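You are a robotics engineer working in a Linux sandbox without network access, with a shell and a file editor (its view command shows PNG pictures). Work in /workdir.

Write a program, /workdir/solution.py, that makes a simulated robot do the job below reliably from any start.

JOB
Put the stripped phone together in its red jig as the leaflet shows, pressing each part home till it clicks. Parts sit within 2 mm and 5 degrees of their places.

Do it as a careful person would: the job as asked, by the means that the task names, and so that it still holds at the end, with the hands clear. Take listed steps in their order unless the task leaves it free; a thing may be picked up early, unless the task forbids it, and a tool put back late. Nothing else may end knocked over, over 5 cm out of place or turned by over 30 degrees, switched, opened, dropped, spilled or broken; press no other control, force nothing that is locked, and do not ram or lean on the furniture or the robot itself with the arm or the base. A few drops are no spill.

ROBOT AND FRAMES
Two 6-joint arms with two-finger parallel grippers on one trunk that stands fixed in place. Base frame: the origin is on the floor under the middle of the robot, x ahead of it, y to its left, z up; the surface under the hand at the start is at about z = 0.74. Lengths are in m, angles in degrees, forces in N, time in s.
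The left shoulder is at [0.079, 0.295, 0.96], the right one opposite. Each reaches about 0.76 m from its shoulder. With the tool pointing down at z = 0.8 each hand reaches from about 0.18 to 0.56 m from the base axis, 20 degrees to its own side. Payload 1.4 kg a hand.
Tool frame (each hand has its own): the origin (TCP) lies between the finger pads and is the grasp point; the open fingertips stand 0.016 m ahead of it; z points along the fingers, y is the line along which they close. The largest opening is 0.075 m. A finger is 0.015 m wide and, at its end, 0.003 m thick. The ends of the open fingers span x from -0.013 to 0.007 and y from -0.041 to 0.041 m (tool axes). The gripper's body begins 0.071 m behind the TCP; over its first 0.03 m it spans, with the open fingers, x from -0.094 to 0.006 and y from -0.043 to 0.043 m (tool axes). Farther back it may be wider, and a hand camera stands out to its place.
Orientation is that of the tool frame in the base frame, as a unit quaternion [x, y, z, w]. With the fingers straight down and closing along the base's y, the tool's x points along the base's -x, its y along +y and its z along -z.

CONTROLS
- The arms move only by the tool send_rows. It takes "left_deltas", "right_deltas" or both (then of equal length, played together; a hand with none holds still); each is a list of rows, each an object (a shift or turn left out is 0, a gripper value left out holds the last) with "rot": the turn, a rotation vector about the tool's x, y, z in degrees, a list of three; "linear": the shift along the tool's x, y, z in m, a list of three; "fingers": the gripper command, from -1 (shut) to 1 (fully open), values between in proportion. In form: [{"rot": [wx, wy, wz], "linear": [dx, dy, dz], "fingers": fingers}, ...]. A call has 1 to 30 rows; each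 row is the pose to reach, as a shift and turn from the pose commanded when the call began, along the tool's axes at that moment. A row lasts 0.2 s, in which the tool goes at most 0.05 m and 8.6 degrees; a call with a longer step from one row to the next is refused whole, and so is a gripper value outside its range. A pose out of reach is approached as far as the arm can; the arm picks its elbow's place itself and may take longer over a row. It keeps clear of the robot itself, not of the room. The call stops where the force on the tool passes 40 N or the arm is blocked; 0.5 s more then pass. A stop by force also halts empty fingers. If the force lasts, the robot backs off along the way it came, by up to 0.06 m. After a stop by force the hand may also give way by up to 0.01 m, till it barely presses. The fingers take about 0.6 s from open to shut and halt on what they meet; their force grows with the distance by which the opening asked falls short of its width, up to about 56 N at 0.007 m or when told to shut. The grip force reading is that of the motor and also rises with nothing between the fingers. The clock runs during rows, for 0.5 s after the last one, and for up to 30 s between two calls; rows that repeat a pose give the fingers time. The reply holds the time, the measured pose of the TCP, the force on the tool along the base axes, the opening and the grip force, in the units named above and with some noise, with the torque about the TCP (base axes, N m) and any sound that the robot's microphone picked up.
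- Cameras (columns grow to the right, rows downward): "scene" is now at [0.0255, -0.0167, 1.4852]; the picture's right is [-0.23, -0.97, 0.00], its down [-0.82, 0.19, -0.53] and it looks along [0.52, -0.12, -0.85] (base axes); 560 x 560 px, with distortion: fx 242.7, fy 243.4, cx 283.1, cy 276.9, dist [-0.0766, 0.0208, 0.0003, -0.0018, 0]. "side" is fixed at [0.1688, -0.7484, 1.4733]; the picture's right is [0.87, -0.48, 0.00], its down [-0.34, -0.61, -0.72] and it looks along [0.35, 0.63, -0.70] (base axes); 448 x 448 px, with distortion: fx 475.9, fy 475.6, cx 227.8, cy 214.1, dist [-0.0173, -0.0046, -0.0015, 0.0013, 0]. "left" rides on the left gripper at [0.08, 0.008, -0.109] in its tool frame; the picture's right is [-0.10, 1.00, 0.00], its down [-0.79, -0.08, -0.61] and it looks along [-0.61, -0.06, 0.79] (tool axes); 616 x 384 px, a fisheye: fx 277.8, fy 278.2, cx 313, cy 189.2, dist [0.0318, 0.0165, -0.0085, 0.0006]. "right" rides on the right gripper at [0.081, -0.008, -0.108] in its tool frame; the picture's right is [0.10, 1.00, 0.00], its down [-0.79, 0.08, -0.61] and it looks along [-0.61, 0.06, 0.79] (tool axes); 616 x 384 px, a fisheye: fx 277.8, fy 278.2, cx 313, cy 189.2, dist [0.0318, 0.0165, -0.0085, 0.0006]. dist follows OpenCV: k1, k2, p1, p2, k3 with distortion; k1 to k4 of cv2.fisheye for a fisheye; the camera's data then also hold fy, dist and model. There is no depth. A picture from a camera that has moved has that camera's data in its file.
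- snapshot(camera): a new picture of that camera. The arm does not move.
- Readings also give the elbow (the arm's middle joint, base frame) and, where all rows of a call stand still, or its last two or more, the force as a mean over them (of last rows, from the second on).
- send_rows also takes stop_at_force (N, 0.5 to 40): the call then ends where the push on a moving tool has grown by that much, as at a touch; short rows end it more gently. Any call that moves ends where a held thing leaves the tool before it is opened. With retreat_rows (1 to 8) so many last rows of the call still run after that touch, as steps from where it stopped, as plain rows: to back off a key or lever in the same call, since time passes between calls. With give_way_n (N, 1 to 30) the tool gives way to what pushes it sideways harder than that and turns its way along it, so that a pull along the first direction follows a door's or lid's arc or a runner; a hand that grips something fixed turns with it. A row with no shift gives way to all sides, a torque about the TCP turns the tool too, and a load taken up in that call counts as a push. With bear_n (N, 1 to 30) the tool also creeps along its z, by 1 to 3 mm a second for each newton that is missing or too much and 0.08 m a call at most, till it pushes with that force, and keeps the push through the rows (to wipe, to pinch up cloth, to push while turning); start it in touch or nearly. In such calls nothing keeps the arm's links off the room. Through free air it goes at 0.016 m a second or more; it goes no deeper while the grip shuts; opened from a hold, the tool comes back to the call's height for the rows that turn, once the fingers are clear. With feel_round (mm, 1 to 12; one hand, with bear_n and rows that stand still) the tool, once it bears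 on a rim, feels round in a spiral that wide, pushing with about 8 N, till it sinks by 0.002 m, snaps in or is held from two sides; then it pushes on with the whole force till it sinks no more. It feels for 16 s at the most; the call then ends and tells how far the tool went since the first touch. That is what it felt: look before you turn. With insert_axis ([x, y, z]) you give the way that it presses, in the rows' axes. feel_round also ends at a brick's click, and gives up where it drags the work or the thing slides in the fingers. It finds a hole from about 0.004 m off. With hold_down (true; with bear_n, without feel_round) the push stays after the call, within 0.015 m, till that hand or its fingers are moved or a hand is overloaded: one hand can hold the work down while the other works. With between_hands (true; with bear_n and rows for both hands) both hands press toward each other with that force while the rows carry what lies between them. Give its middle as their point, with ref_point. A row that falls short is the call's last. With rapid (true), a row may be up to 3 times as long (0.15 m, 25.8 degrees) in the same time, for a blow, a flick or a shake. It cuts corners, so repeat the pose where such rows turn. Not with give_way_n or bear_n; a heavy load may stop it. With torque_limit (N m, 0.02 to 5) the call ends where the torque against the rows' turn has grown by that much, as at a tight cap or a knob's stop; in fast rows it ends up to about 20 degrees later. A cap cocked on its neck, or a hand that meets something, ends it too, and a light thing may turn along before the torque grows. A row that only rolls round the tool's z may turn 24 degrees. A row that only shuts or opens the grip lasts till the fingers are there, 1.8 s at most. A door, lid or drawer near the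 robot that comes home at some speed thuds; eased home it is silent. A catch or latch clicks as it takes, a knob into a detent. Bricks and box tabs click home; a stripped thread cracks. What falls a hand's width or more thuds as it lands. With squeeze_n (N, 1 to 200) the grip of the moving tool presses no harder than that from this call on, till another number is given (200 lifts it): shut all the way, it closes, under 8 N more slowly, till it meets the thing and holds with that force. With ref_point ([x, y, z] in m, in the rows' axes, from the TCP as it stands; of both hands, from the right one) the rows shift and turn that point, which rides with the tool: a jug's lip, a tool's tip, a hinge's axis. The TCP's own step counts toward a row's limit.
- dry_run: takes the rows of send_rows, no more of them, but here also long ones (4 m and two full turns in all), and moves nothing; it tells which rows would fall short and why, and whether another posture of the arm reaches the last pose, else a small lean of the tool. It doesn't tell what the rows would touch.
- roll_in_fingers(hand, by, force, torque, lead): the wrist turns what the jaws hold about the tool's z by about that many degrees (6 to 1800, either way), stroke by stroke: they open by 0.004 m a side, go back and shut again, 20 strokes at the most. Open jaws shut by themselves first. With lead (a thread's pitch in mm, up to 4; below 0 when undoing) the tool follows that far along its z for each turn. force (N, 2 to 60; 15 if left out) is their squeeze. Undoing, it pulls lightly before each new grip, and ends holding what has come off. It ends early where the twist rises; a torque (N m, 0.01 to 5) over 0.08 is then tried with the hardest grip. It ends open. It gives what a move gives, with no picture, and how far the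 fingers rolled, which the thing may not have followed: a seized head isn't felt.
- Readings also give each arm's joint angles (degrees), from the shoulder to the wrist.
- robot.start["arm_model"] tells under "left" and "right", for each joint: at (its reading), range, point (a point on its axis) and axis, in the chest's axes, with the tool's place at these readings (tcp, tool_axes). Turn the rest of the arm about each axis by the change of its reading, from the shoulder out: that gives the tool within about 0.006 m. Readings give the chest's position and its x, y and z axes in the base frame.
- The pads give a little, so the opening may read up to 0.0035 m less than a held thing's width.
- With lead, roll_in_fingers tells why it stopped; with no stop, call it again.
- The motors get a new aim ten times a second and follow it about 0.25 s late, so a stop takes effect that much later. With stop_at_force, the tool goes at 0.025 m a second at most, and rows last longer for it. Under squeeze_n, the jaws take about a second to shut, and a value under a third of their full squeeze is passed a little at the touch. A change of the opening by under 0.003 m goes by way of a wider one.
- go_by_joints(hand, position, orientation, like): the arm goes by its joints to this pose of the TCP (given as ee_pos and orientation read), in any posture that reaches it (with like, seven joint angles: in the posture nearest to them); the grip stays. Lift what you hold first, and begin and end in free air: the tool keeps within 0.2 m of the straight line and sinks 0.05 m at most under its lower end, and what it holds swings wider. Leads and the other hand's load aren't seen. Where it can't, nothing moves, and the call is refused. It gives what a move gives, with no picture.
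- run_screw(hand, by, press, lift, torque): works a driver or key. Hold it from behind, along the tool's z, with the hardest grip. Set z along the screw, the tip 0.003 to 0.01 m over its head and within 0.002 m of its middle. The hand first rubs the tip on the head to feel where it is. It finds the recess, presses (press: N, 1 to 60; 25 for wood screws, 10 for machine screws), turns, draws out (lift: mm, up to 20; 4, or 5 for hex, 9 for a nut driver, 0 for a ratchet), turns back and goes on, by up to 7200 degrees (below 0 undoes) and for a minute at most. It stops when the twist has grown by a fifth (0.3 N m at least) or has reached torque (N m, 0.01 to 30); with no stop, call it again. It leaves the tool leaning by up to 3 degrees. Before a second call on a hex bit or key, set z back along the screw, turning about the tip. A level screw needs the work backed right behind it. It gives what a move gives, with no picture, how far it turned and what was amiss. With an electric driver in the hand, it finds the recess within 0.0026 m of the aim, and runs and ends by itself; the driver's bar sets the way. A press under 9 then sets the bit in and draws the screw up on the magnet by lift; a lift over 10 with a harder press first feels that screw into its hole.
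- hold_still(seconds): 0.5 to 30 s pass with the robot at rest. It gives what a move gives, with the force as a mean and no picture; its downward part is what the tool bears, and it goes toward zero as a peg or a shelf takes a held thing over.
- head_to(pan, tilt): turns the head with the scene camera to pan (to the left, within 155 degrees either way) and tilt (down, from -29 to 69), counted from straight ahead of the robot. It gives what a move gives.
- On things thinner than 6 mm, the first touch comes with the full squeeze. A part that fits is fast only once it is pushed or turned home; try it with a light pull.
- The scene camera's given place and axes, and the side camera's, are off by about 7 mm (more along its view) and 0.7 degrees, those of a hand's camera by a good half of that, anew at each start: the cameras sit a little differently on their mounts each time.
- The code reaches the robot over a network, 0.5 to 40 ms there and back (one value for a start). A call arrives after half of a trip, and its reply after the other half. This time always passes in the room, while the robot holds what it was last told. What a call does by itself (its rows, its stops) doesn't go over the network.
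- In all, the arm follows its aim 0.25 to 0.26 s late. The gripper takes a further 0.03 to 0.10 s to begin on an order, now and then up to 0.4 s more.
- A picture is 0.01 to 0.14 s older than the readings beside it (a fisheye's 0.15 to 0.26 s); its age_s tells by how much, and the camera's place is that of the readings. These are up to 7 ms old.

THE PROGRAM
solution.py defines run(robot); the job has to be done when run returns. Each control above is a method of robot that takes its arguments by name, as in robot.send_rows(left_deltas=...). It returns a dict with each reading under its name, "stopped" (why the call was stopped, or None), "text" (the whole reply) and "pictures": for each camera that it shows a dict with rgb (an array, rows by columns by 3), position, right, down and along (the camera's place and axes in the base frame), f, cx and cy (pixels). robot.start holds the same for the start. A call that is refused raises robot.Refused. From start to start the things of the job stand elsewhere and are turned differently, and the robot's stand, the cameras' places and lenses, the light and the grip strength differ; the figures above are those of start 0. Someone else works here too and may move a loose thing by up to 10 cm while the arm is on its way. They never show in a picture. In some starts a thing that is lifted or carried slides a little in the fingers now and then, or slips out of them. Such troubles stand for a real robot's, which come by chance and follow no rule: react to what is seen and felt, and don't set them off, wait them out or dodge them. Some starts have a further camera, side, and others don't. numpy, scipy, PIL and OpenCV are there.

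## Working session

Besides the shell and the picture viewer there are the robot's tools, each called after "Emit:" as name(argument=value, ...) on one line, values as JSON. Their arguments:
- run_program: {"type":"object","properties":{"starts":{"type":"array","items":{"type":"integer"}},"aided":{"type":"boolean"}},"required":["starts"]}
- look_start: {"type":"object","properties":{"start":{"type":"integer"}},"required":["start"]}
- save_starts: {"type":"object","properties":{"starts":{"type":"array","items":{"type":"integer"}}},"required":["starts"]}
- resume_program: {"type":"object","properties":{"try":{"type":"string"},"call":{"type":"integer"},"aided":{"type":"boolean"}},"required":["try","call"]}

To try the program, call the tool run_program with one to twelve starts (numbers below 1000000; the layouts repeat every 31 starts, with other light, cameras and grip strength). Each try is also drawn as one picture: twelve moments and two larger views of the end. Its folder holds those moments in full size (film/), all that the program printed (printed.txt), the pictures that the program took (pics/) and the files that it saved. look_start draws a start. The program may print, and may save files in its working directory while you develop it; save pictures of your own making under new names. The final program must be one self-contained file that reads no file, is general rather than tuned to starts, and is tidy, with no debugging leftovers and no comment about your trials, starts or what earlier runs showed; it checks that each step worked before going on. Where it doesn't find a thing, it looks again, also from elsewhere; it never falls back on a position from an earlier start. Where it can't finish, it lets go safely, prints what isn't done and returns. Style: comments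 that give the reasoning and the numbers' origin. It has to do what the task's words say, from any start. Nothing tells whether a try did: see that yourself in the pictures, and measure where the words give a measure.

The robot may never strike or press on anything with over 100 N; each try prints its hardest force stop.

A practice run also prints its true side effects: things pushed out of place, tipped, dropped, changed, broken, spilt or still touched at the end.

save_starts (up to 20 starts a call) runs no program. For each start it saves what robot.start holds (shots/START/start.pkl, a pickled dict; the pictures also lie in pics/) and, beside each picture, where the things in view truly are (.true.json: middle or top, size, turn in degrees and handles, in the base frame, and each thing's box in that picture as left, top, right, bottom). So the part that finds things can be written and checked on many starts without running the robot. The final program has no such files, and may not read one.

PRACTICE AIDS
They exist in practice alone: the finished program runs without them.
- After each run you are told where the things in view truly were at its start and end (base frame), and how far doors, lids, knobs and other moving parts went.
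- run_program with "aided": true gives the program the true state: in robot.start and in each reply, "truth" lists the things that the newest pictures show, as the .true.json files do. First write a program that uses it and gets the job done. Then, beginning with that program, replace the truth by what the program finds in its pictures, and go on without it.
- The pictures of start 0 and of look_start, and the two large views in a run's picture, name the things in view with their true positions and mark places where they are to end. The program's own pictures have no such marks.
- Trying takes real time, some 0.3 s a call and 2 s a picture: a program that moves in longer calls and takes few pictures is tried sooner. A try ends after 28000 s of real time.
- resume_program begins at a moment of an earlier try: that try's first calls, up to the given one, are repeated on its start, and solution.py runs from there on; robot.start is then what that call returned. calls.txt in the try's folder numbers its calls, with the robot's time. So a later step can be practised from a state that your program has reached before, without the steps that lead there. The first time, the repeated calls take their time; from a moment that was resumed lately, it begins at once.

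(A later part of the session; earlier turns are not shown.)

```bash
cd /workdir; ls; ls src dev; wc -l src/*.py; cat dev/mk.sh
```

```text
dev
ds
pics
runs
shots
solution.py
src
start0
tr.py
dev:
D.py
L.py
b1.py
b2.py
base0.py
base1.py
crop.py
ds.py
e1.py
e2.py
e3.py
e4.py
e5.py
e6.py
e7.py
e8.py
ed.py
f1.py
f2.py
g1.py
h1.py
j1.py
j2.py
k2.py
kin.py
kinfit.py
lay.py
mk.sh
mont.py
o1.py
p1.py
p2.py
p3.py
p4.py
p5.py
p6.py
p7.py
p8.py
p9.py
plan.py
r1.py
reach.py
rp.py
s1.py
show.py
t1.py
t2.py
t3.py
vis.py
wrap.py

src:
a_geo.py
b_view.py
c_fingers.py
d_things.py
e_plate.py
f_arm.py
g_hand.py
h_job.py
   85 src/a_geo.py
  239 src/b_view.py
   52 src/c_fingers.py
  101 src/d_things.py
   76 src/e_plate.py
  145 src/f_arm.py
  213 src/g_hand.py
  496 src/h_job.py
 1407 total
cd /workdir; cat src/*.py dev/wrap.py dev/$1.py > solution.py; python3 -c "compile(open('solution.py').read(),'s','exec')"
```

```bash
cd /workdir; cat src/h_job.py
```

```text
# ---------------------------------------------------------------- the job

ASIDE = {"left": pose(upright(45), (215, 480, 950)), "right": pose(upright(-45), (215, -480, 950))}
WAITING = {"left": pose(upright(0), (330, 330, 835)), "right": pose(upright(0), (330, -330, 835))}
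CARRY = 36.0
SQUEEZE = 20.0


def level(T, z):
    return flat(T[0, 3], T[1, 3], z, yaw_of(T))


def offset(P, S):
    """How far P lies from S along the axes of S, and how far it is turned."""
    return unstep(inv(S) @ P)[[0, 1, 5]]


def gap(plate, T, points):
    """How far the nearest of the points lies outside the plate at T; below 0 if inside."""
    return (abs(carry(inv(T), points)[..., :2]) - plate.size / 2).max(-1).min()


def rim(thing, T):
    return carry(T, along_edges(at_height(outline(*thing.size), 0), 12))


def rest_of(part):
    return LARGE if part in LARGE_PARTS or part is HANDLE else SMALL


class Job:
    def __init__(self, robot):
        self.robot, self.reckoning, self.sounds = robot, Reckoning(), []
        self.left, self.right = self.hands = [Hand(robot, name, self.reckoning, self.sounds) for name in FOOT]
        self.lies = {}          # where the parts lie that have left their posts
        self.fitted = []
        self.borrowed = None    # where the large rest stood before it was pulled nearer

    # ------------------------------------------------------------ what is where

    def place(self, plate):
        return self.reckoning.place(plate.name)

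    def seat(self, part):
        return self.place(JIG) @ part.seat

    def where(self, part):
        return self.lies.get(part, self.place(rest_of(part)) @ part.slot)

    def clicks(self):
        """How many parts are home, going by the sounds."""
        return self.sounds.count("snap") - self.sounds.count("pop")

    def settled(self, part, T):
        """The pose in which the part comes to lie if it is let go at T."""
        under = carry(T, at_height(outline(*(0.6 * part.size)), 0))
        heights = [0.0] + [p.top for p in (JIG, SMALL, LARGE) if gap(p, self.place(p), under) < 0]
        if gap(PANEL, self.place(JIG), under) < 0:
            heights.append(CHASSIS)
        heights += [p.seat[2, 3] + p.top for p in self.fitted
                    if p is not FRAME and gap(p, self.seat(p), T[:3, 3]) < 0]
        if norm(offset(T, self.seat(part))[:2]) < 5:
            heights = [part.seat[2, 3] + part.proud]
        for other in ORDER:
            if gap(other, self.place(rest_of(other)) @ other.slot, T[:3, 3]) < -0.12 * other.size.min():
                heights.append(POSTS)
        return level(T, TABLE + max(heights))

    def overview(self, plates):
        """Finds plates with the head camera, with the arms out of its way."""
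        for hand in self.hands:
            hand.reset(ASIDE[hand.name])
        for pan in (None, 0, -25, 25):
            if pan is not None:
                self.robot.head_to(pan=pan, tilt=55)
            view = View(self.robot.snapshot(camera="scene")["pictures"]["scene"])
            bench = inv(view.told) @ flat(500, -150, TABLE)
            colour, free = view.from_above(bench, 170, 5)
            view.grey = np.median(colour[free], 0)
            for plate in list(plates):
                if plate.name in self.reckoning.slot:
                    left = [p for p in ORDER if rest_of(p) is plate and p not in self.lies]
                    T, score = search(view, rest(plate.name, plate.size, left),
                                      inv(view.told) @ self.place(plate), 220, 40)
                else:
                    T, score = search(view, plate, bench, 450)
                note("overview", plate.name, (view.told @ T)[:2, 3], yaw_of(view.told @ T), score)
                if score > 0.4:
                    self.reckoning.put(plate.name, view.told @ T, (12, 2))
                    plates = [p for p in plates if p is not plate]
            if not plates:
                return
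        raise Setback(f"the {plates[0].name} isn't to be seen")

    def survey(self):
        """Finds the plates, and lets each arm learn its errors from them."""
        self.overview([JIG, SMALL, LARGE])
        for hand, plate in ((self.left, SMALL), (self.right, LARGE), (self.right, JIG)):
            self.use(hand)
            hand.arrive(self.over(hand, self.place(plate)[:3, 3], 110), 110)
            view = hand.look()
            # From afar, a plate's ends are hard to tell apart.
            T = inv(hand.camera()) @ self.place(plate)
            scores = [search(view, plate, T @ flat(0, 0, 0, yaw), 45, 10)[1] for yaw in (0, 90, 180, 270)]
            note("turns", plate.name, np.array(scores))
            if np.argmax(scores):
                self.reckoning.put(plate.name, self.place(plate) @ flat(0, 0, 0, 90 * np.argmax(scores)), (12, 2))
            hand.sight(view, plate)
            hand.arrive(self.over(hand, self.place(plate)[:3, 3], 60), 60)
            if plate not in self.look(hand).plates:
                raise Setback(f"the {plate.name} isn't where it seemed")
            if plate is not LARGE:
                # Between the jig and the small rest, both arms see both.
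                hand.arrive(self.over(hand, (self.place(JIG) + self.place(SMALL))[:3, 3] / 2, 90), 60)
                self.look(hand)

    def over(self, hand, point, height):
        """A pose from which the hand's camera sees a point well: as far out as the arm allows."""
        out = point[:2] - FOOT[hand.name][:2]
        heading = np.arctan2(out[1], out[0]) / DEG
        far = np.clip(norm(out) + 30, 280, 440)
        R = upright(heading, np.clip((norm(out) - far) / 8, 0, 20))
        tip = np.r_[FOOT[hand.name][:2] + out / norm(out) * far, TABLE + height]
        return pose(R, tip - R @ TIP_END)

    def look(self, hand):
        """A picture from the hand; the plates in it tell where the hand truly is."""
        view, tip = hand.look(), hand.tip()
        near = sorted((JIG, SMALL, LARGE), key=lambda p: gap(p, self.place(p), tip))
        view.plates = [p for p in near if gap(p, self.place(p), tip) < 70 + tip[2] - TABLE and hand.sight(view, p)]
        note("look", self.robot.n, hand.name, [p.name for p in view.plates], "innov", hand.tip() - tip)
        return view

    def locate(self, hand, view, part, half):
        """Finds the part near where it is thought to lie."""
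        camera, P = hand.camera(), self.where(part)
        T, score = search(view, part, inv(camera) @ P, half, 10 + half / 2)
        note("locate", part.name, round(score, 2), offset(camera @ T, P))
        # The farther from its expected place, the better the match has to be.
        if score < np.interp(norm(offset(camera @ T, P)[:2]), (3, 10), (0.22, 0.38)):
            raise Lost(f"the {part.name} isn't there")
        # The height that it is taken to lie at shifts it along the line of sight.
        top, z = carry(camera @ T, (0, 0, part.top)), self.settled(part, camera @ T)[2, 3]
        slide = (top - camera[:3, 3]) * (z - P[2, 3]) / (top[2] - camera[2, 3])
        T, _ = fit_faces(view, part.faces, part.paints, inv(camera) @ shifted(camera @ T, *slide),
                         [2, 2, 0.1, 0.2, 0.2, 4])
        self.lies[part] = level(camera @ T, z)
        note("   fit", offset(self.lies[part], P), z - TABLE, tr(self.robot, part, self))
        return self.lies[part]

    def hunt(self, part):
        """Looks for a part that has slipped, or been moved with or without its rest."""
        plate, P = rest_of(part), self.where(part)
        if gap(plate, self.place(plate), P[:3, 3]) < 0:
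            before = self.place(plate)
            self.overview([plate])
            if abs(offset(self.place(plate), before)).max() > 15:
                self.lies.pop(part, None)
                return
            self.reckoning.put(plate.name, before, (8, 2))
        best, most = None, 0.4
        for x, y in ((0, 0), (-90, 0), (80, 0), (0, 140), (0, -140), (-90, 140), (-90, -140)):
            spot = shifted(P, x, y)[:3, 3]
            hand = min(self.hands, key=lambda hand: norm(FOOT[hand.name] - spot))
            self.use(hand)
            hand.arrive(self.over(hand, spot, 70), 60, opening=75)
            view, camera = self.look(hand), hand.camera()
            for other in ORDER:
                if other is not part and (other not in self.fitted or other.radius < 15):
                    view.hide(carry(inv(camera) @ self.where(other), np.vstack(other.faces)), 1)
            T, score = search(view, part, inv(camera) @ flat(*spot[:2], TABLE + 6, yaw_of(P)), 130)
            note("hunt", (camera @ T)[:2, 3], yaw_of(camera @ T), score)
            if score > most:
                best, most = camera @ T, score
            if most > 0.62:
                break
        if best is not None:
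            self.lies[part] = self.settled(part, best)

    # ------------------------------------------------------------ handling

    def use(self, hand):
        """Sends the other hand out of this one's way."""
        for other in self.hands:
            if other is not hand:
                self.park(other)

    def park(self, hand):
        if norm((WAITING[hand.name] - hand.tool())[:3, 3]) > 30 and hand.tip()[2] < TABLE + 160:
            path = hand.rise(max(TABLE + 60 - hand.tip()[2], 1))
            hand.send(path + hand.swing(path[-1], hand.joints(WAITING[hand.name])))

    def choose(self, hand, part, across, poses, fit=lambda grip: True):
        """The most upright grip that the arm can take with the part at each of these poses."""
        def worth(grip):
            room = min(leeway(inverse(hand.name, grip.at(T, h))) for T in poses for h in (0, 25))
            return min(room, 16) - 0.2 * abs(grip.lean) - 0.1 * abs(grip.along) if room > 0 else -np.inf
        ranked = sorted(((worth(grip), grip) for grip in grips(part, across)), key=lambda pair: -pair[0])
        return next((grip for value, grip in ranked if value > -np.inf and fit(grip)), None)

    def sees_end(self, grip, height=4.0):
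        """Whether one of the jig's ends is in sight with the part held over its seat."""
        view, hand = View(self.right.picture), self.right
        jig = hand.in_camera @ inv(grip.at(grip.part.seat, height))
        hide_gripper(view, hand.in_camera, grip.width)
        view.hide(carry(jig @ shifted(grip.part.seat, z=height), np.vstack(grip.part.faces)), 1)
        points = [[(side * x, y, JIG.top) for side in (-1, 1) for y in range(-48, 49, 3)] for x in (86, 97)]
        return view.sample(view.project(carry(jig, points)))[1].all(0).sum() >= 8

    def seating_grip(self, part, *poses):
        return self.choose(self.right, part, part.across, [self.seat(part), *poses], self.sees_end)

    def pick(self, hand, grip):
        """Takes the part from where it lies; says False if it lies too differently for this grip."""
        part, before = grip.part, self.where(grip.part)
        in_phone = gap(PANEL, self.place(JIG), before[:3, 3]) < 0
        self.use(hand)
        hand.arrive(grip.at(before, 16), CARRY, opening=min(75, grip.width + (9 if in_phone else 16)))
        if gap(rest_of(part), self.place(rest_of(part)), before[:3, 3]) < 0:
            self.reckoning.loosen(rest_of(part).name)
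        P = self.locate(hand, self.look(hand), part, 8 if in_phone else 25)
        if abs(offset(P, before)).max() > 12 or leeway(inverse(hand.name, grip.at(P))) < -4:
            return False
        # On a post, and over the phone's pocket walls, the tips go by sight; elsewhere they go
        # down till they touch what the part lies on.
        tips = part.tips if self.on_post(part) else min(0.8, part.top - 1.1) if in_phone else 0.0
        touch = 0.0 if in_phone or self.on_post(part) else 2.0
        T = grip.at(P, tips)
        for k in range(10):
            hand.arrive(T, press=touch)
            miss = unstep(inv(T) @ hand.tool())
            note("pick miss", miss, hand.force)
            if norm(miss[:2]) < 1.6 + 0.1 * k and abs(miss[2]) < (0.4 if in_phone else 0.8) + 0.1 * k + touch:
                break
        hand.grip(0, 7, press=touch, squeeze_n=SQUEEZE)
        note("closed", hand.opening, hand.reply[hand.name + "_grasp_force"], unstep(inv(T) @ hand.tool()))
        if not -3 < hand.opening - grip.width < 1.5:
            hand.grip(grip.width + 9, 3)
            raise Setback(f"the fingers missed the {part.name}")
        # The jaws have centred the part and turned it square to themselves.
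        x, _, z = (flat(0, 0, 0, -grip.heading) @ inv(P) @ hand.tool() @ inv(grip.tool))[:3, 3]
        hand.held = grip, inv(Grip(part, grip.heading, grip.lean, grip.along + x).at(np.eye(4), 0 if touch else z))
        return True

    def on_post(self, part):
        P = self.where(part)
        return abs(P[2, 3] - TABLE - POSTS) < 0.1 and gap(JIG, self.place(JIG), P[:3, 3]) > 0

    def check_hold(self, hand):
        grip, _ = hand.held
        if abs(hand.opening - grip.width) > 3.5:
            raise Setback(f"the {grip.part.name} slipped")

    def let_go(self, hand, room, press=0.0):
        grip, held = hand.held
        self.lies[grip.part], hand.held = self.settled(grip.part, hand.tool() @ held), None
        hand.grip(min(75, grip.width + room), 2, press=press)

    def set_down(self, hand):
        """Lays the held part on the bare bench, where and how the right hand can best take it."""
        grip, held = hand.held
        second = self.seating_grip(grip.part)
        nearest = -75 if hand is self.left else -200    # the left arm must stay clear of the right

        def worth(T):
            clear = min(gap(p, self.place(p), T[:3, 3]) for p in (JIG, SMALL, LARGE)) - grip.part.radius
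            room = min(leeway(inverse(hand.name, T @ inv(held))), leeway(inverse("right", second.at(T))))
            return (min(clear, 45) + 2 * min(room, 20) - 0.05 * abs(wrap(yaw_of(T) + second.heading))
                    - 0.03 * norm(T[:3, 3] - self.place(JIG)[:3, 3]))
        spot = max((flat(x, y, TABLE, yaw) for x in (310, 340, 370) for y in range(nearest, 101, 25)
                    for yaw in range(-180, 180, 15)), key=worth)
        note("spot", spot[:2, 3], yaw_of(spot), worth(spot), second)
        low = min(0.0, carry(inv(held), TIP_END)[2])
        hand.arrive(shifted(spot, z=-low) @ inv(held), CARRY, press=2)
        self.check_hold(hand)
        self.let_go(hand, 14, press=1)

    def hover(self, part):
        """How high over its seat a part is clear of the pocket's rim and of its neighbours."""
        tops = [p.seat[2, 3] + p.height for p in self.fitted if gap(part, part.seat, rim(p, p.seat)) < 4]
        return max(part.proud + 2, max(tops, default=0) + 1.2 - part.seat[2, 3])

    def measure_hold(self, view, grip, held):
        """The held part's pose in the tool's frame. It may have slid along the jaws, but hardly else."""
        part, T = grip.part, self.right.in_camera @ held
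        along = np.array([1.0, 0.0] if grip.heading % 180 == 0 else [0.0, 1.0])
        found, score = search(view, part, T, 0.6 + 12 * along, 0)
        note("held search", score, offset(found, T))
        if score < 0.2:
            raise Setback(f"the {part.name} doesn't sit right in the fingers")
        # The outline tells much about a large part, but a small one's is mixed up with shadows.
        free = (part.radius / 55) ** 2
        spread = np.r_[0.15 + free * along, 0.15 + free / 2, 0.15 + free * along[::-1], 0.5]
        T, spread = fit_faces(view, part.faces, part.paints, T @ flat(*along * offset(found, T)[:2], 0), spread)
        note("in hand", unstep(inv(self.right.in_camera @ held) @ T), spread, self.right.opening)
        return inv(self.right.in_camera) @ T

    def lay_in(self):
        """Brings the part in the right hand over its seat, and lets it go just above."""
        hand = self.right
        grip, as_taken = hand.held
        part, held = grip.part, as_taken
        height = self.hover(part) - min(0.0, carry(inv(held), TIP_END)[2])

        def near(within):
            miss = unstep(inv(self.seat(part)) @ hand.tool() @ held)
            note("   miss", miss, hand.force, tr(self.robot, part, self) if within == 0.9 + 0.1 * look else "")
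            return (norm(miss[:2]) + abs(miss[5]) * DEG * part.radius / 2 < within
                    and abs(miss[2] - height) < 2 * within and not hand.touches())
        hand.arrive(shifted(self.seat(part), z=height + 3) @ inv(held), CARRY)
        for look in range(5):
            self.check_hold(hand)
            view = self.look(hand)
            if JIG not in view.plates:
                raise Setback("the jig isn't in sight")
            held = self.measure_hold(view, grip, as_taken)
            hand.held = grip, held
            if near(0.9 + 0.1 * look):
                break
            # Friction allows no small corrections, so the hand comes down afresh till it is near enough.
            for k in range(12):
                hand.arrive(shifted(self.seat(part), z=height) @ inv(held))
                if near(0.65 + 0.05 * k):
                    break
                height += 0.3 * hand.touches()
        self.let_go(hand, 7)
        note("opened", unstep(inv(self.seat(part)) @ hand.tool() @ held))
        hand.arrive(shifted(self.seat(part), z=height + 8) @ inv(held), opening=min(75, grip.width + 12))
        return grip

    def press(self, part, grip):
        """Presses on the part with the shut fingertips, harder and harder, till something clicks."""
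        hand, heard = self.right, len(self.sounds)
        T = grip.at(self.where(part) @ part.push, part.top if part.radius > 10 else part.height)
        hand.arrive(shifted(T, z=8), opening=0)
        if part.push[0, 3]:
            self.look(hand)
        hand.arrive(T, press=2)
        note("touch", unstep(inv(T) @ hand.tool()), hand.force)
        for last, force in ((2, 4), (4, 6), (6, 9), (9, 13)):
            if "snap" in self.sounds[heard:]:
                break
            hand.send([hand.q + hand.lag + hand.load((0, 0, -f)) for f in np.linspace(last, force, 3)[1:]])
            note("press", force, unstep(inv(T) @ hand.tool()), hand.force)
        hand.send(hand.rise(15, 2))
        self.inspect(part, grip)

    def inspect(self, part, grip):
        self.right.arrive(grip.at(self.seat(part), part.height + 10), CHASSIS + 10, opening=min(75, grip.width + 12))

    def pull(self, plate, target):
        """Slides the large rest over the bench by the post that the battery has left free."""
        hand = self.right
        grip = self.choose(hand, HANDLE, "xy", [T @ HANDLE.slot for T in (self.place(plate), target)])
        if grip is None:
            raise Setback(f"the {plate.name} is out of reach")
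        self.use(hand)
        hand.arrive(grip.at(self.where(HANDLE), 16), CARRY, opening=grip.width + 20)
        self.reckoning.loosen(plate.name)
        if plate not in self.look(hand).plates:
            self.overview([plate])
            return
        start = self.place(plate)
        hand.arrive(grip.at(self.where(HANDLE), HANDLE.tips))
        hand.grip(0, 7, squeeze_n=40)
        note("handle", grip, hand.opening)
        if abs(hand.opening - grip.width) < 4:
            hold, way = inv(start) @ hand.tool(), unstep(inv(start) @ target)
            path = [hand.joints(start @ step(t * way) @ hold) for t in np.linspace(0, 1, int(norm(way) / 5) + 3)]
            lead = hand.STICK * np.clip(np.gradient(path, axis=0) / 0.15, -1, 1)
            try:
                hand.send(list(path + 0.6 * lead + hand.load((0, 0, -2))) + path[-1:])
            finally:
                self.reckoning.put(plate.name, hand.tool() @ inv(hold), (8, 3))
            note("pulled", offset(self.place(plate), target), hand.force, hand.opening)
        hand.grip(grip.width + 16, 3)
        hand.arrive(grip.at(self.where(HANDLE), 40))
        self.look(hand)
        note("rest at", offset(self.place(plate), target))

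    def bring_nearer(self, part):
        """Pulls the large rest just so far that all that is left on it is within reach."""
        start = self.place(LARGE)
        if rest_of(part) is not LARGE or part is BATTERY or not self.on_post(part):
            raise Lost(f"the {part.name} is out of reach")

        def will_do(T):
            swept = np.vstack([rim(LARGE, start @ step(t * unstep(inv(start) @ T))) for t in (0.25, 0.5, 1)])
            clear = min(15, gap(JIG, self.place(JIG), rim(LARGE, start)))
            return (norm((T @ PANEL.slot)[:2, 3] - FOOT["right"][:2]) < 505
                    and gap(JIG, self.place(JIG), swept) >= clear
                    and gap(LARGE, T, rim(JIG, self.place(JIG))) > 0)
        moves = sorted(((x, y, yaw) for x in range(0, -241, -10) for y in range(-60, 61, 20)
                        for yaw in (0, -10, 10, -20, 20)), key=lambda m: norm(m))
        for x, y, yaw in moves:
            T = shifted(start, x, y) @ flat(0, 0, 0, yaw)
            if will_do(T) and self.seating_grip(part, T @ part.slot):
                note("pull by", x, y, yaw)
                self.borrowed = start if self.borrowed is None else self.borrowed
                self.lies.pop(part, None)
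                return self.pull(LARGE, T)
        raise Setback(f"the {part.name} is out of reach")

    # ------------------------------------------------------------ the steps

    def take_to_seat(self, part):
        """Brings the part one stage nearer to its seat; gives the grip once it has been laid in."""
        P = self.where(part)
        grip = self.seating_grip(part, P)
        note("stage", part.name, P[:3, 3], yaw_of(P), grip)
        # The small parts are taken flush with the tips, as only the bench allows.
        if grip and (part in LARGE_PARTS or not self.on_post(part)):
            return self.lay_in() if self.pick(self.right, grip) else None
        if part not in (FRAME, PANEL) or not self.on_post(part):
            for hand in sorted(self.hands, key=lambda hand: norm(FOOT[hand.name] - P[:3, 3])):
                grip = self.choose(hand, part, "y" if part.size[0] > 70 else "xy", [P])
                note("relay", hand.name, grip)
                if grip:
                    return self.set_down(hand) if self.pick(hand, grip) else None
        return self.bring_nearer(part)

    def lies_right(self, part, view):
        miss = offset(self.locate(self.right, view, part, 6), self.seat(part))
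        note("lies", miss)
        return abs(miss[:2]).max() < 1.9 and abs(miss[2]) < 4

    def press_home(self, part, grip, heard):
        """Presses the laid-in part till it has clicked and stays; says whether it does."""
        grip = Grip(part, grip.heading, grip.lean)
        for tries in range(3):
            view = self.look(self.right)
            if self.sounds[heard:][-1:] == ["snap"]:
                break
            if not self.lies_right(part, view):
                return False
            if tries < 2:
                self.press(part, grip)
        note("HOME?", self.sounds[heard:], tr(self.robot, part, self))
        return "snap" in self.sounds[heard:]

    def mend(self):
        """A pop tells that a part has come out, but not which: those on top are pressed again."""
        last = self.fitted[-1]
        on_top = [p for i, p in enumerate(self.fitted)
                  if all(gap(q, q.seat, (p.seat @ p.push)[:3, 3]) > 0 for q in self.fitted[i + 1:])]
        for part in sorted(on_top, key=lambda p: (p is last, gap(last, last.seat, rim(p, p.seat)))):
            if self.clicks() >= len(self.fitted):
                return
            note("mend", part.name)
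            grip = self.seating_grip(part)
            self.inspect(part, grip)
            self.fitted.remove(part)
            if not self.lies_right(part, self.look(self.right)):
                return
            self.fitted = [p for p in ORDER if p is part or p in self.fitted]
            self.lies[part] = self.seat(part)
            self.press(part, grip)

    def recover(self):
        """After a stop: whatever is still held is laid down, and the hands go clear."""
        for hand in self.hands:
            if hand.held and abs(hand.opening - hand.held[0].width) > 3.5:
                self.let_go(hand, 10)
            if hand.aim is hand.read:
                hand.start_afresh()
            if hand.held:
                self.set_down(hand)

    def fit(self, part):
        lost, heard = False, len(self.sounds)
        for _ in range(14):
            try:
                self.recover()
                if lost:
                    lost = self.hunt(part)
                grip = self.take_to_seat(part)
                if grip and self.press_home(part, grip, heard):
                    self.lies[part] = self.seat(part)
                    self.fitted = [p for p in ORDER if p is part or p in self.fitted]
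                    self.mend()
                    return True
            except (Setback, self.robot.Refused) as trouble:
                print(f"Trying again: {trouble}")
                lost = isinstance(trouble, Lost)
        return False

    def put_rest_back(self):
        for _ in range(4):
            if self.borrowed is None or abs(offset(self.place(LARGE), self.borrowed)).max() < 12:
                return True
            try:
                self.recover()
                self.pull(LARGE, self.borrowed)
            except (Setback, self.robot.Refused) as trouble:
                print(f"Trying again: {trouble}")
        return False
```

```bash
cd /workdir; cat src/g_hand.py src/f_arm.py
```

```text
# ---------------------------------------------------------------- moving a hand

def upright(heading, lean=0.0):
    """Tool axes: fingers down, camera behind the heading, tips leaning forward."""
    return turn(2, heading) @ turn(1, -lean) @ DOWN


class Hand:
    # Friction holds each joint until its aim is this far off (degrees, measured by slow steps).
    STICK = np.array([0.3, 1.3, 1.2, 0.9, 0.7, 0.7])
    # Every arrival ends with the joints turning slowly this way, as they do when the hand sinks.
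    # Friction and play are then the same each time, and the joints trail their aims by about LAG.
    WAY = np.array([1.0, 1.0, 1.0, -1.0, 1.0, 1.0])
    RUN_UP = np.array([0.5, 0.2, 0.9, 1.0, 1.1, 1.0])
    # N m for each degree between aim and reading, measured by pressing on the jig.
    STIFFNESS = np.array([80, 80, 80, 10, 10, 10]) * DEG
    LAG = np.array([0.28, 0.77, 0.2, -0.15, 0.46, 0.38])

    def __init__(self, robot, name, reckoning, sounds):
        self.robot, self.name, self.reckoning, self.sounds = robot, name, reckoning, sounds
        self.held, self.grey = None, np.full(3, 140.0)
        self.take(robot.start)
        self.aim, self.lag, self.arrivals = self.read, self.LAG, 0
        view = View(robot.start["pictures"][name])
        self.in_camera, self.calibrated = inv(view.told) @ self.read, False
        self.calibrate(view)

    def calibrate(self, view):
        found = find_fingertips(view, self.in_camera, self.opening)
        if found is not None:
            self.in_camera, self.calibrated = found, True

    def listen(self, reply):
        """A part that goes home snaps; one that comes out again pops."""
        self.sounds += re.findall("snap|pop", reply.get("heard") or "")

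    def take(self, reply):
        self.listen(reply)
        self.reply = reply
        self.read = pose(Rotation.from_quat(reply[self.name + "_orientation"]).as_matrix(),
                         1000 * np.array(reply[self.name + "_ee_pos"]))
        self.q = inverse(self.name, self.read)
        self.opening = 1000 * reply[self.name + "_grip_width"]
        self.force = np.array(reply[self.name + "_force"])

    def tip(self):
        return carry(self.tool(), TIP_END)

    def tool(self):
        return self.reckoning.tool(self.name, self.q)

    def camera(self):
        return self.tool() @ inv(self.in_camera)

    def joints(self, T):
        return self.reckoning.joints(self.name, T)

    def reset(self, T):
        """Goes to a pose by the joints, after which the commanded pose is known exactly."""
        self.take(self.robot.go_by_joints(
            hand=self.name, position=list(T[:3, 3] / 1000),
            orientation=list(Rotation.from_matrix(T[:3, :3]).as_quat())))
        self.aim = T
        if self.reply["stopped"]:
            self.aim = self.read
            raise Setback(f"the {self.name} arm stopped on its way")

    def start_afresh(self):
        """Rises clear of the work from wherever a stop has left the hand."""
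        self.send(self.rise(max(TABLE + 55 - self.tip()[2], 10)))
        self.reset(self.aim)

    def send(self, path, opening=None, **how):
        """Plays one row for each set of joint angles."""
        # Trailing and pressing take the aim up to 20 mm under the bench; more would be a blow.
        if min(carry(self.reckoning.tool(self.name, q), TIP_END)[2] for q in path) < TABLE - 25:
            raise Setback(f"the {self.name} hand's way leads into the bench")
        aims = [self.aim]
        for q in path:
            start, x = aims[-1], unstep(inv(aims[-1]) @ forward(self.name, q))
            n = int(max(norm(x[:3]) / 48, norm(x[3:]) / 8.3)) + 1
            aims += [start @ step(x * (k + 1) / n) for k in range(n)]
        for first in range(1, len(aims), 30):
            rows = []
            for aim in aims[first:first + 30]:
                x = unstep(inv(self.aim) @ aim)
                rows.append({"linear": list(x[:3] / 1000), "rot": list(x[3:])})
                if opening is not None:
                    rows[-1]["fingers"] = float(np.clip(opening / 37.5 - 1, -1, 1))
            self.take(self.robot.send_rows(**{self.name + "_deltas": rows}, **how))
            self.aim = aim
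            if self.reply["stopped"] or "out of reach" in self.reply["text"]:
                self.aim = self.read
                raise Setback(f"the {self.name} arm stopped: {self.reply['stopped'] or 'out of reach'}")

    def aimed(self):
        return inverse(self.name, self.aim)

    def grip(self, opening, rows=2, press=0.0, **how):
        """Moves the fingers, with the joints aimed where they are so that the jolt doesn't shift them."""
        self.send([self.q + (self.lag + self.load((0, 0, -press)) if press else 0)] * rows, opening, **how)

    def rise(self, by, rows=3):
        """Rows that lift the hand straight up from where it is."""
        up = self.joints(shifted(self.tool(), z=by))
        up += 0.5 * self.STICK * np.clip(up - self.q, -1, 1)
        return list(np.linspace(self.aimed(), up, max(rows, int(by / 25) + 1) + 1)[1:])

    def swing(self, start, end):
        """Rows from one set of joint angles to another, eased, and never below the lower end."""
        def tip(q):
            return carry(self.reckoning.tool(self.name, q), TIP_END)
        twist = norm(unstep(inv(forward(self.name, start)) @ forward(self.name, end))[3:])
        far = max(norm(tip(end) - tip(start)) / 25, norm(end - start) / 5, twist / 4.8)
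        n = int(np.ceil(max(far, 1.3 * np.sqrt(far))))
        path = []
        for t in 0.5 - 0.5 * np.cos(np.arange(1, n + 1) * np.pi / n):
            q = start + t * (end - start)
            for _ in range(2):
                low = tip(start)[2] + t * (tip(end)[2] - tip(start)[2]) - tip(q)[2]
                q[1] += low / (tip(q + np.eye(6)[1])[2] - tip(q)[2])
            path.append(q)
        return path

    def arrive(self, T, over=0.0, press=0.0, opening=None):
        """Comes down on the true pose T, always in the same way.

        On the way there the tips keep so high over the bench; at the end they press so hard.
        """
        def lacking(T):
            return TABLE + over - carry(T, TIP_END)[2]
        q = self.joints(T)
        high = self.joints(shifted(T, z=6)) + self.lag - self.WAY * self.RUN_UP
        back = high - 2 * self.WAY * self.STICK
        path = self.rise(lacking(self.tool())) if lacking(self.tool()) > 5 else [self.aimed()]
        if lacking(T) > 25:
            path += self.swing(path[-1], self.joints(shifted(T, z=lacking(T))))
        path = path + self.swing(path[-1], back) if over or abs(back - path[-1]).max() > 6 else [back]
        path += [back] + list(np.linspace(high - 0.6 * self.WAY * self.STICK, q + self.lag, 6))
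        if press:
            path += [q + self.lag + self.load((0, 0, -k * press), q) for k in (0.3, 0.65, 1)]
        self.send(path + path[-1:], opening)
        if not press and not self.touches():
            self.arrivals += 1
            self.lag = self.lag + np.clip(q - self.q, -1, 1) / min(self.arrivals + 1, 6)

    def touches(self):
        """After an arrival in free air, friction shows as an upward force of less than 2 N."""
        return self.force[2] > 2.3

    def load(self, force, q=None):
        """How far the joints' aims must lead for the tips to push with this force, and only so."""
        J = slopes(lambda q: carry(forward(self.name, q), TIP_END), self.q if q is None else q)
        return J.T @ np.array(force, float) / (1000 * DEG * self.STIFFNESS)

    def look(self):
        """A picture without the gripper in it."""
        reply = self.robot.snapshot(camera=self.name)
        self.listen(reply)
        self.picture = reply["pictures"][self.name]
        view = View(self.picture)
        view.grey = self.grey
        if not self.calibrated and self.opening > 60:
            self.calibrate(view)
        hide_gripper(view, self.in_camera, self.opening)
        self.reckoning.move_on(self.name, self.q)
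        return view

    def sight(self, view, plate):
        """Fits a plate in the picture and learns from it; says whether that worked."""
        T, H = self.reckoning.expect(self.name, plate.name)
        T, prior = self.in_camera @ T, H @ self.reckoning.P @ H.T
        fit = fit_plate(view, plate, T, prior)
        if fit is None:
            tries = [fit_plate(view, plate, T, prior, T @ flat(x, y, 0))
                     for x in (-16, 0, 16) for y in (-16, 0, 16) if x or y]
            fit = max(filter(None, tries), key=lambda f: f[2], default=None)
        if fit is not None:
            self.reckoning.learn(self.name, plate.name, inv(self.in_camera) @ fit[0], fit[1])
            grey = bench_grey(view, plate, fit[0])
            view.grey = self.grey = self.grey if grey is None else grey
        return fit is not None


# ---------------------------------------------------------------- grips

class Grip:
    """A way to hold a level part: heading in its frame, lean, and a shift along the heading."""

    def __init__(self, part, heading, lean, along=0.0):
        self.part, self.heading, self.lean, self.along = part, heading, lean, along
        self.width = part.size[1 if heading % 180 == 0 else 0]
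        R = upright(0, lean)
        # Leaning, the tips touch a thin part only near their lower corner.
        middle = R @ (TIP_END + (np.clip(lean / 4, -4, 4), 0, 0))
        lowest = min((R @ (x, 0, TIP_END[2]))[2] for x in TIP[0][1:3])
        self.tool = flat(0, 0, 0, heading) @ pose(R, (along - middle[0], 0, -lowest))

    def at(self, T, height=0.0):
        """The tool's pose with the tips' lowest corner so high over the underside of the part at T."""
        return shifted(T @ self.tool, z=height)

    def __repr__(self):
        return f"Grip({self.heading}, {self.lean}, {self.along})"


def grips(part, across):
    """All grips that close across the given axes of a part."""
    for heading in [h for axis in across for h in {"y": (0, 180), "x": (90, -90)}[axis]]:
        spare = part.size[0 if heading % 180 == 0 else 1] / 2 - 12
        for along in [a for a in (0, -10, 10, -20, 20, -30, 30) if a == 0 or abs(a) <= spare]:
            for lean in range(-24, 37, 4):
                yield Grip(part, heading, lean, along)
# ---------------------------------------------------------------- the arm's build

# From robot.start["arm_model"]. Joints: swing, shoulder, elbow, wrist pitch, wrist side, roll.
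FOOT = {"left": np.array([60.0, 300.0, 960.0]), "right": np.array([60.0, -300.0, 960.0])}
SHOULDER_OUT, UPPER, FORE, WRIST, ELBOW_BEND = 20.0, 264.0, 252.24, 74.0, 13.76
WRIST_TO_TCP = np.array([44.0, 0.0, 166.3])
# With less bend than this in the elbow, small errors of the pose become large ones of the joints.
STRAIGHT = ELBOW_BEND + 15


class Setback(Exception):
    """A step didn't work; it may be tried again."""


class Lost(Setback):
    """A part isn't where it was thought to be."""


def forward(hand, q):
    swing = turn(2, q[0])
    slants = np.array([q[1], q[1] + q[2] - ELBOW_BEND, q[1] + q[2] + q[3]]) * DEG
    links = np.array([UPPER, FORE, WRIST])
    wrist = FOOT[hand] + swing @ (SHOULDER_OUT + links @ np.sin(slants), 0, links @ np.cos(slants))
    R = swing @ turn(1, q[1] + q[2] + q[3]) @ turn(0, q[4]) @ turn(2, q[5])
    return pose(R, wrist + R @ WRIST_TO_TCP)


def inverse(hand, T):
    """Joint angles for a pose of the tool; where it is too far, the elbow comes out under 13.76."""
    wrist = T[:3, 3] - T[:3, :3] @ WRIST_TO_TCP - FOOT[hand]
    swing = np.arctan2(wrist[1], wrist[0]) / DEG
    R = turn(2, -swing) @ T[:3, :3]
    side = np.arcsin(-R[1, 2]) / DEG
    pitch = np.arctan2(R[0, 2], R[2, 2]) / DEG % 360
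    roll = yaw_of((turn(1, pitch) @ turn(0, side)).T @ R)
    out = np.hypot(*wrist[:2]) - SHOULDER_OUT - WRIST * np.sin(pitch * DEG)
    up = wrist[2] - WRIST * np.cos(pitch * DEG)
    c = (out ** 2 + up ** 2 - UPPER ** 2 - FORE ** 2) / (2 * UPPER * FORE)
    bend = np.arccos(np.clip(c, -1, 1))
    shoulder = (np.arctan2(out, up) - np.arctan2(FORE * np.sin(bend), UPPER + FORE * np.cos(bend))) / DEG
    elbow = bend / DEG + ELBOW_BEND - 100 * max(c - 1, 0)
    return np.array([swing, shoulder, elbow, pitch - shoulder - elbow, side, roll])


def steerable(hand, T, pivot):
    """Joint angles for T; where the arm would be too straight, the tool leans out about the pivot."""
    out = pivot - FOOT[hand]
    axis = np.array([0, 0, 0, out[1], -out[0], 0]) / norm(out[:2])
    for lean in np.arange(0, 40, 0.2):
        q = inverse(hand, pose(p=pivot) @ step(lean * axis) @ pose(p=-pivot) @ T)
        if q[2] >= STRAIGHT:
            return q
    raise Setback(f"the {hand} arm doesn't reach so far")


def leeway(q):
    """Degrees left before a joint's stop, or before the arm is too straight."""
    return min(q[2] - STRAIGHT, 140 - q[2], 84 - abs(q[3]), 84 - abs(q[4]), 114 - abs(q[5]))


def lever_arms(hand, q):
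    """How far the hand lies out from the shoulder, elbow and wrist, each as a share of its most."""
    fore = FORE * np.sin((q[1] + q[2] - ELBOW_BEND) * DEG)
    hand_out = 130 * np.sin((q[1] + q[2] + q[3]) * DEG)
    return np.array([(UPPER * np.sin(q[1] * DEG) + fore + hand_out) / 500,
                     (fore + hand_out) / 300, hand_out / 130])


class Reckoning:
    """Kalman filter for where the hands truly are, given their readings, and where the plates lie.

    For each arm it holds the zero errors of the joints, their sag under the hand's weight, an
    error of the tool's frame, and a part that is forgotten as the arm moves on (play in the gears
    and all that isn't modelled).
    """
    PLAY = np.array([0.15, 0.12, 0.12, 0.2, 0.25, 0.3])

    def __init__(self):
        arm = np.r_[[2.0] * 6, [1.0] * 3, [1.0] * 3, [0.5] * 3, self.PLAY]
        self.x = np.zeros(2 * len(arm))
        self.P = np.diag(np.tile(arm, 2) ** 2)
        self.slot = {"left": np.arange(len(arm)), "right": len(arm) + np.arange(len(arm))}
        self.last = {}

    def put(self, name, T, spread):
        """Starts a plate anew at pose T, uncertain by so many mm and degrees."""
        if name not in self.slot:
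            self.slot[name] = len(self.x) + np.arange(3)
            self.x, self.P = np.pad(self.x, (0, 3)), np.pad(self.P, (0, 3))
        i = self.slot[name]
        self.x[i] = T[0, 3], T[1, 3], yaw_of(T)
        self.P[i, :] = self.P[:, i] = 0
        self.P[i, i] = np.square([spread[0], spread[0], spread[1]])

    def loosen(self, name):
        """Allows for a loose plate having been nudged since it was last seen."""
        self.P[self.slot[name], self.slot[name]] += np.square([8.0, 8.0, 2.0])

    def place(self, name, x=None):
        px, py, yaw = (self.x if x is None else x)[self.slot[name]]
        return flat(px, py, TABLE, yaw)

    def kept(self, hand, q):
        return np.exp(-norm(q - self.last.get(hand, q)) / 40)

    def tool(self, hand, q, x=None):
        e = (self.x if x is None else x)[self.slot[hand]]
        sag = np.r_[0, e[6:9] * lever_arms(hand, q), 0, 0]
        return forward(hand, q + e[:6] + sag + self.kept(hand, q) * e[15:]) @ step(e[9:15])

    def joints(self, hand, T):
        """The readings with which the tool truly is at T."""
        tip = carry(T, TIP_END)
        q = steerable(hand, T, tip)
        for _ in range(5):
            q = steerable(hand, T @ inv(self.tool(hand, q)) @ forward(hand, q), tip)
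        return q

    def move_on(self, hand, q):
        i, kept = self.slot[hand][15:], self.kept(hand, q)
        self.x[i] *= kept
        self.P[i, :] *= kept
        self.P[:, i] *= kept
        self.P[i, i] += (1.1 - kept ** 2) * self.PLAY ** 2
        self.last[hand] = q

    def expect(self, hand, name):
        """The plate's pose in the tool's frame, and the slopes of a step from it."""
        def seen(x):
            return inv(self.tool(hand, self.last[hand], x)) @ self.place(name, x)
        T = seen(self.x)
        return T, slopes(lambda x: unstep(inv(T) @ seen(x)), self.x)

    def learn(self, hand, name, seen, covariance):
        """Takes in a fit that had this filter's expectation as its prior."""
        _, H = self.expect(hand, name)
        prior = H @ self.P @ H.T
        gain = self.P @ H.T @ np.linalg.inv(prior)
        for _ in range(4):
            now = inv(self.tool(hand, self.last[hand])) @ self.place(name)
            self.x = self.x + gain @ unstep(inv(now) @ seen)
        self.P = self.P - gain @ (prior - covariance) @ gain.T
        self.P = (self.P + self.P.T) / 2
```

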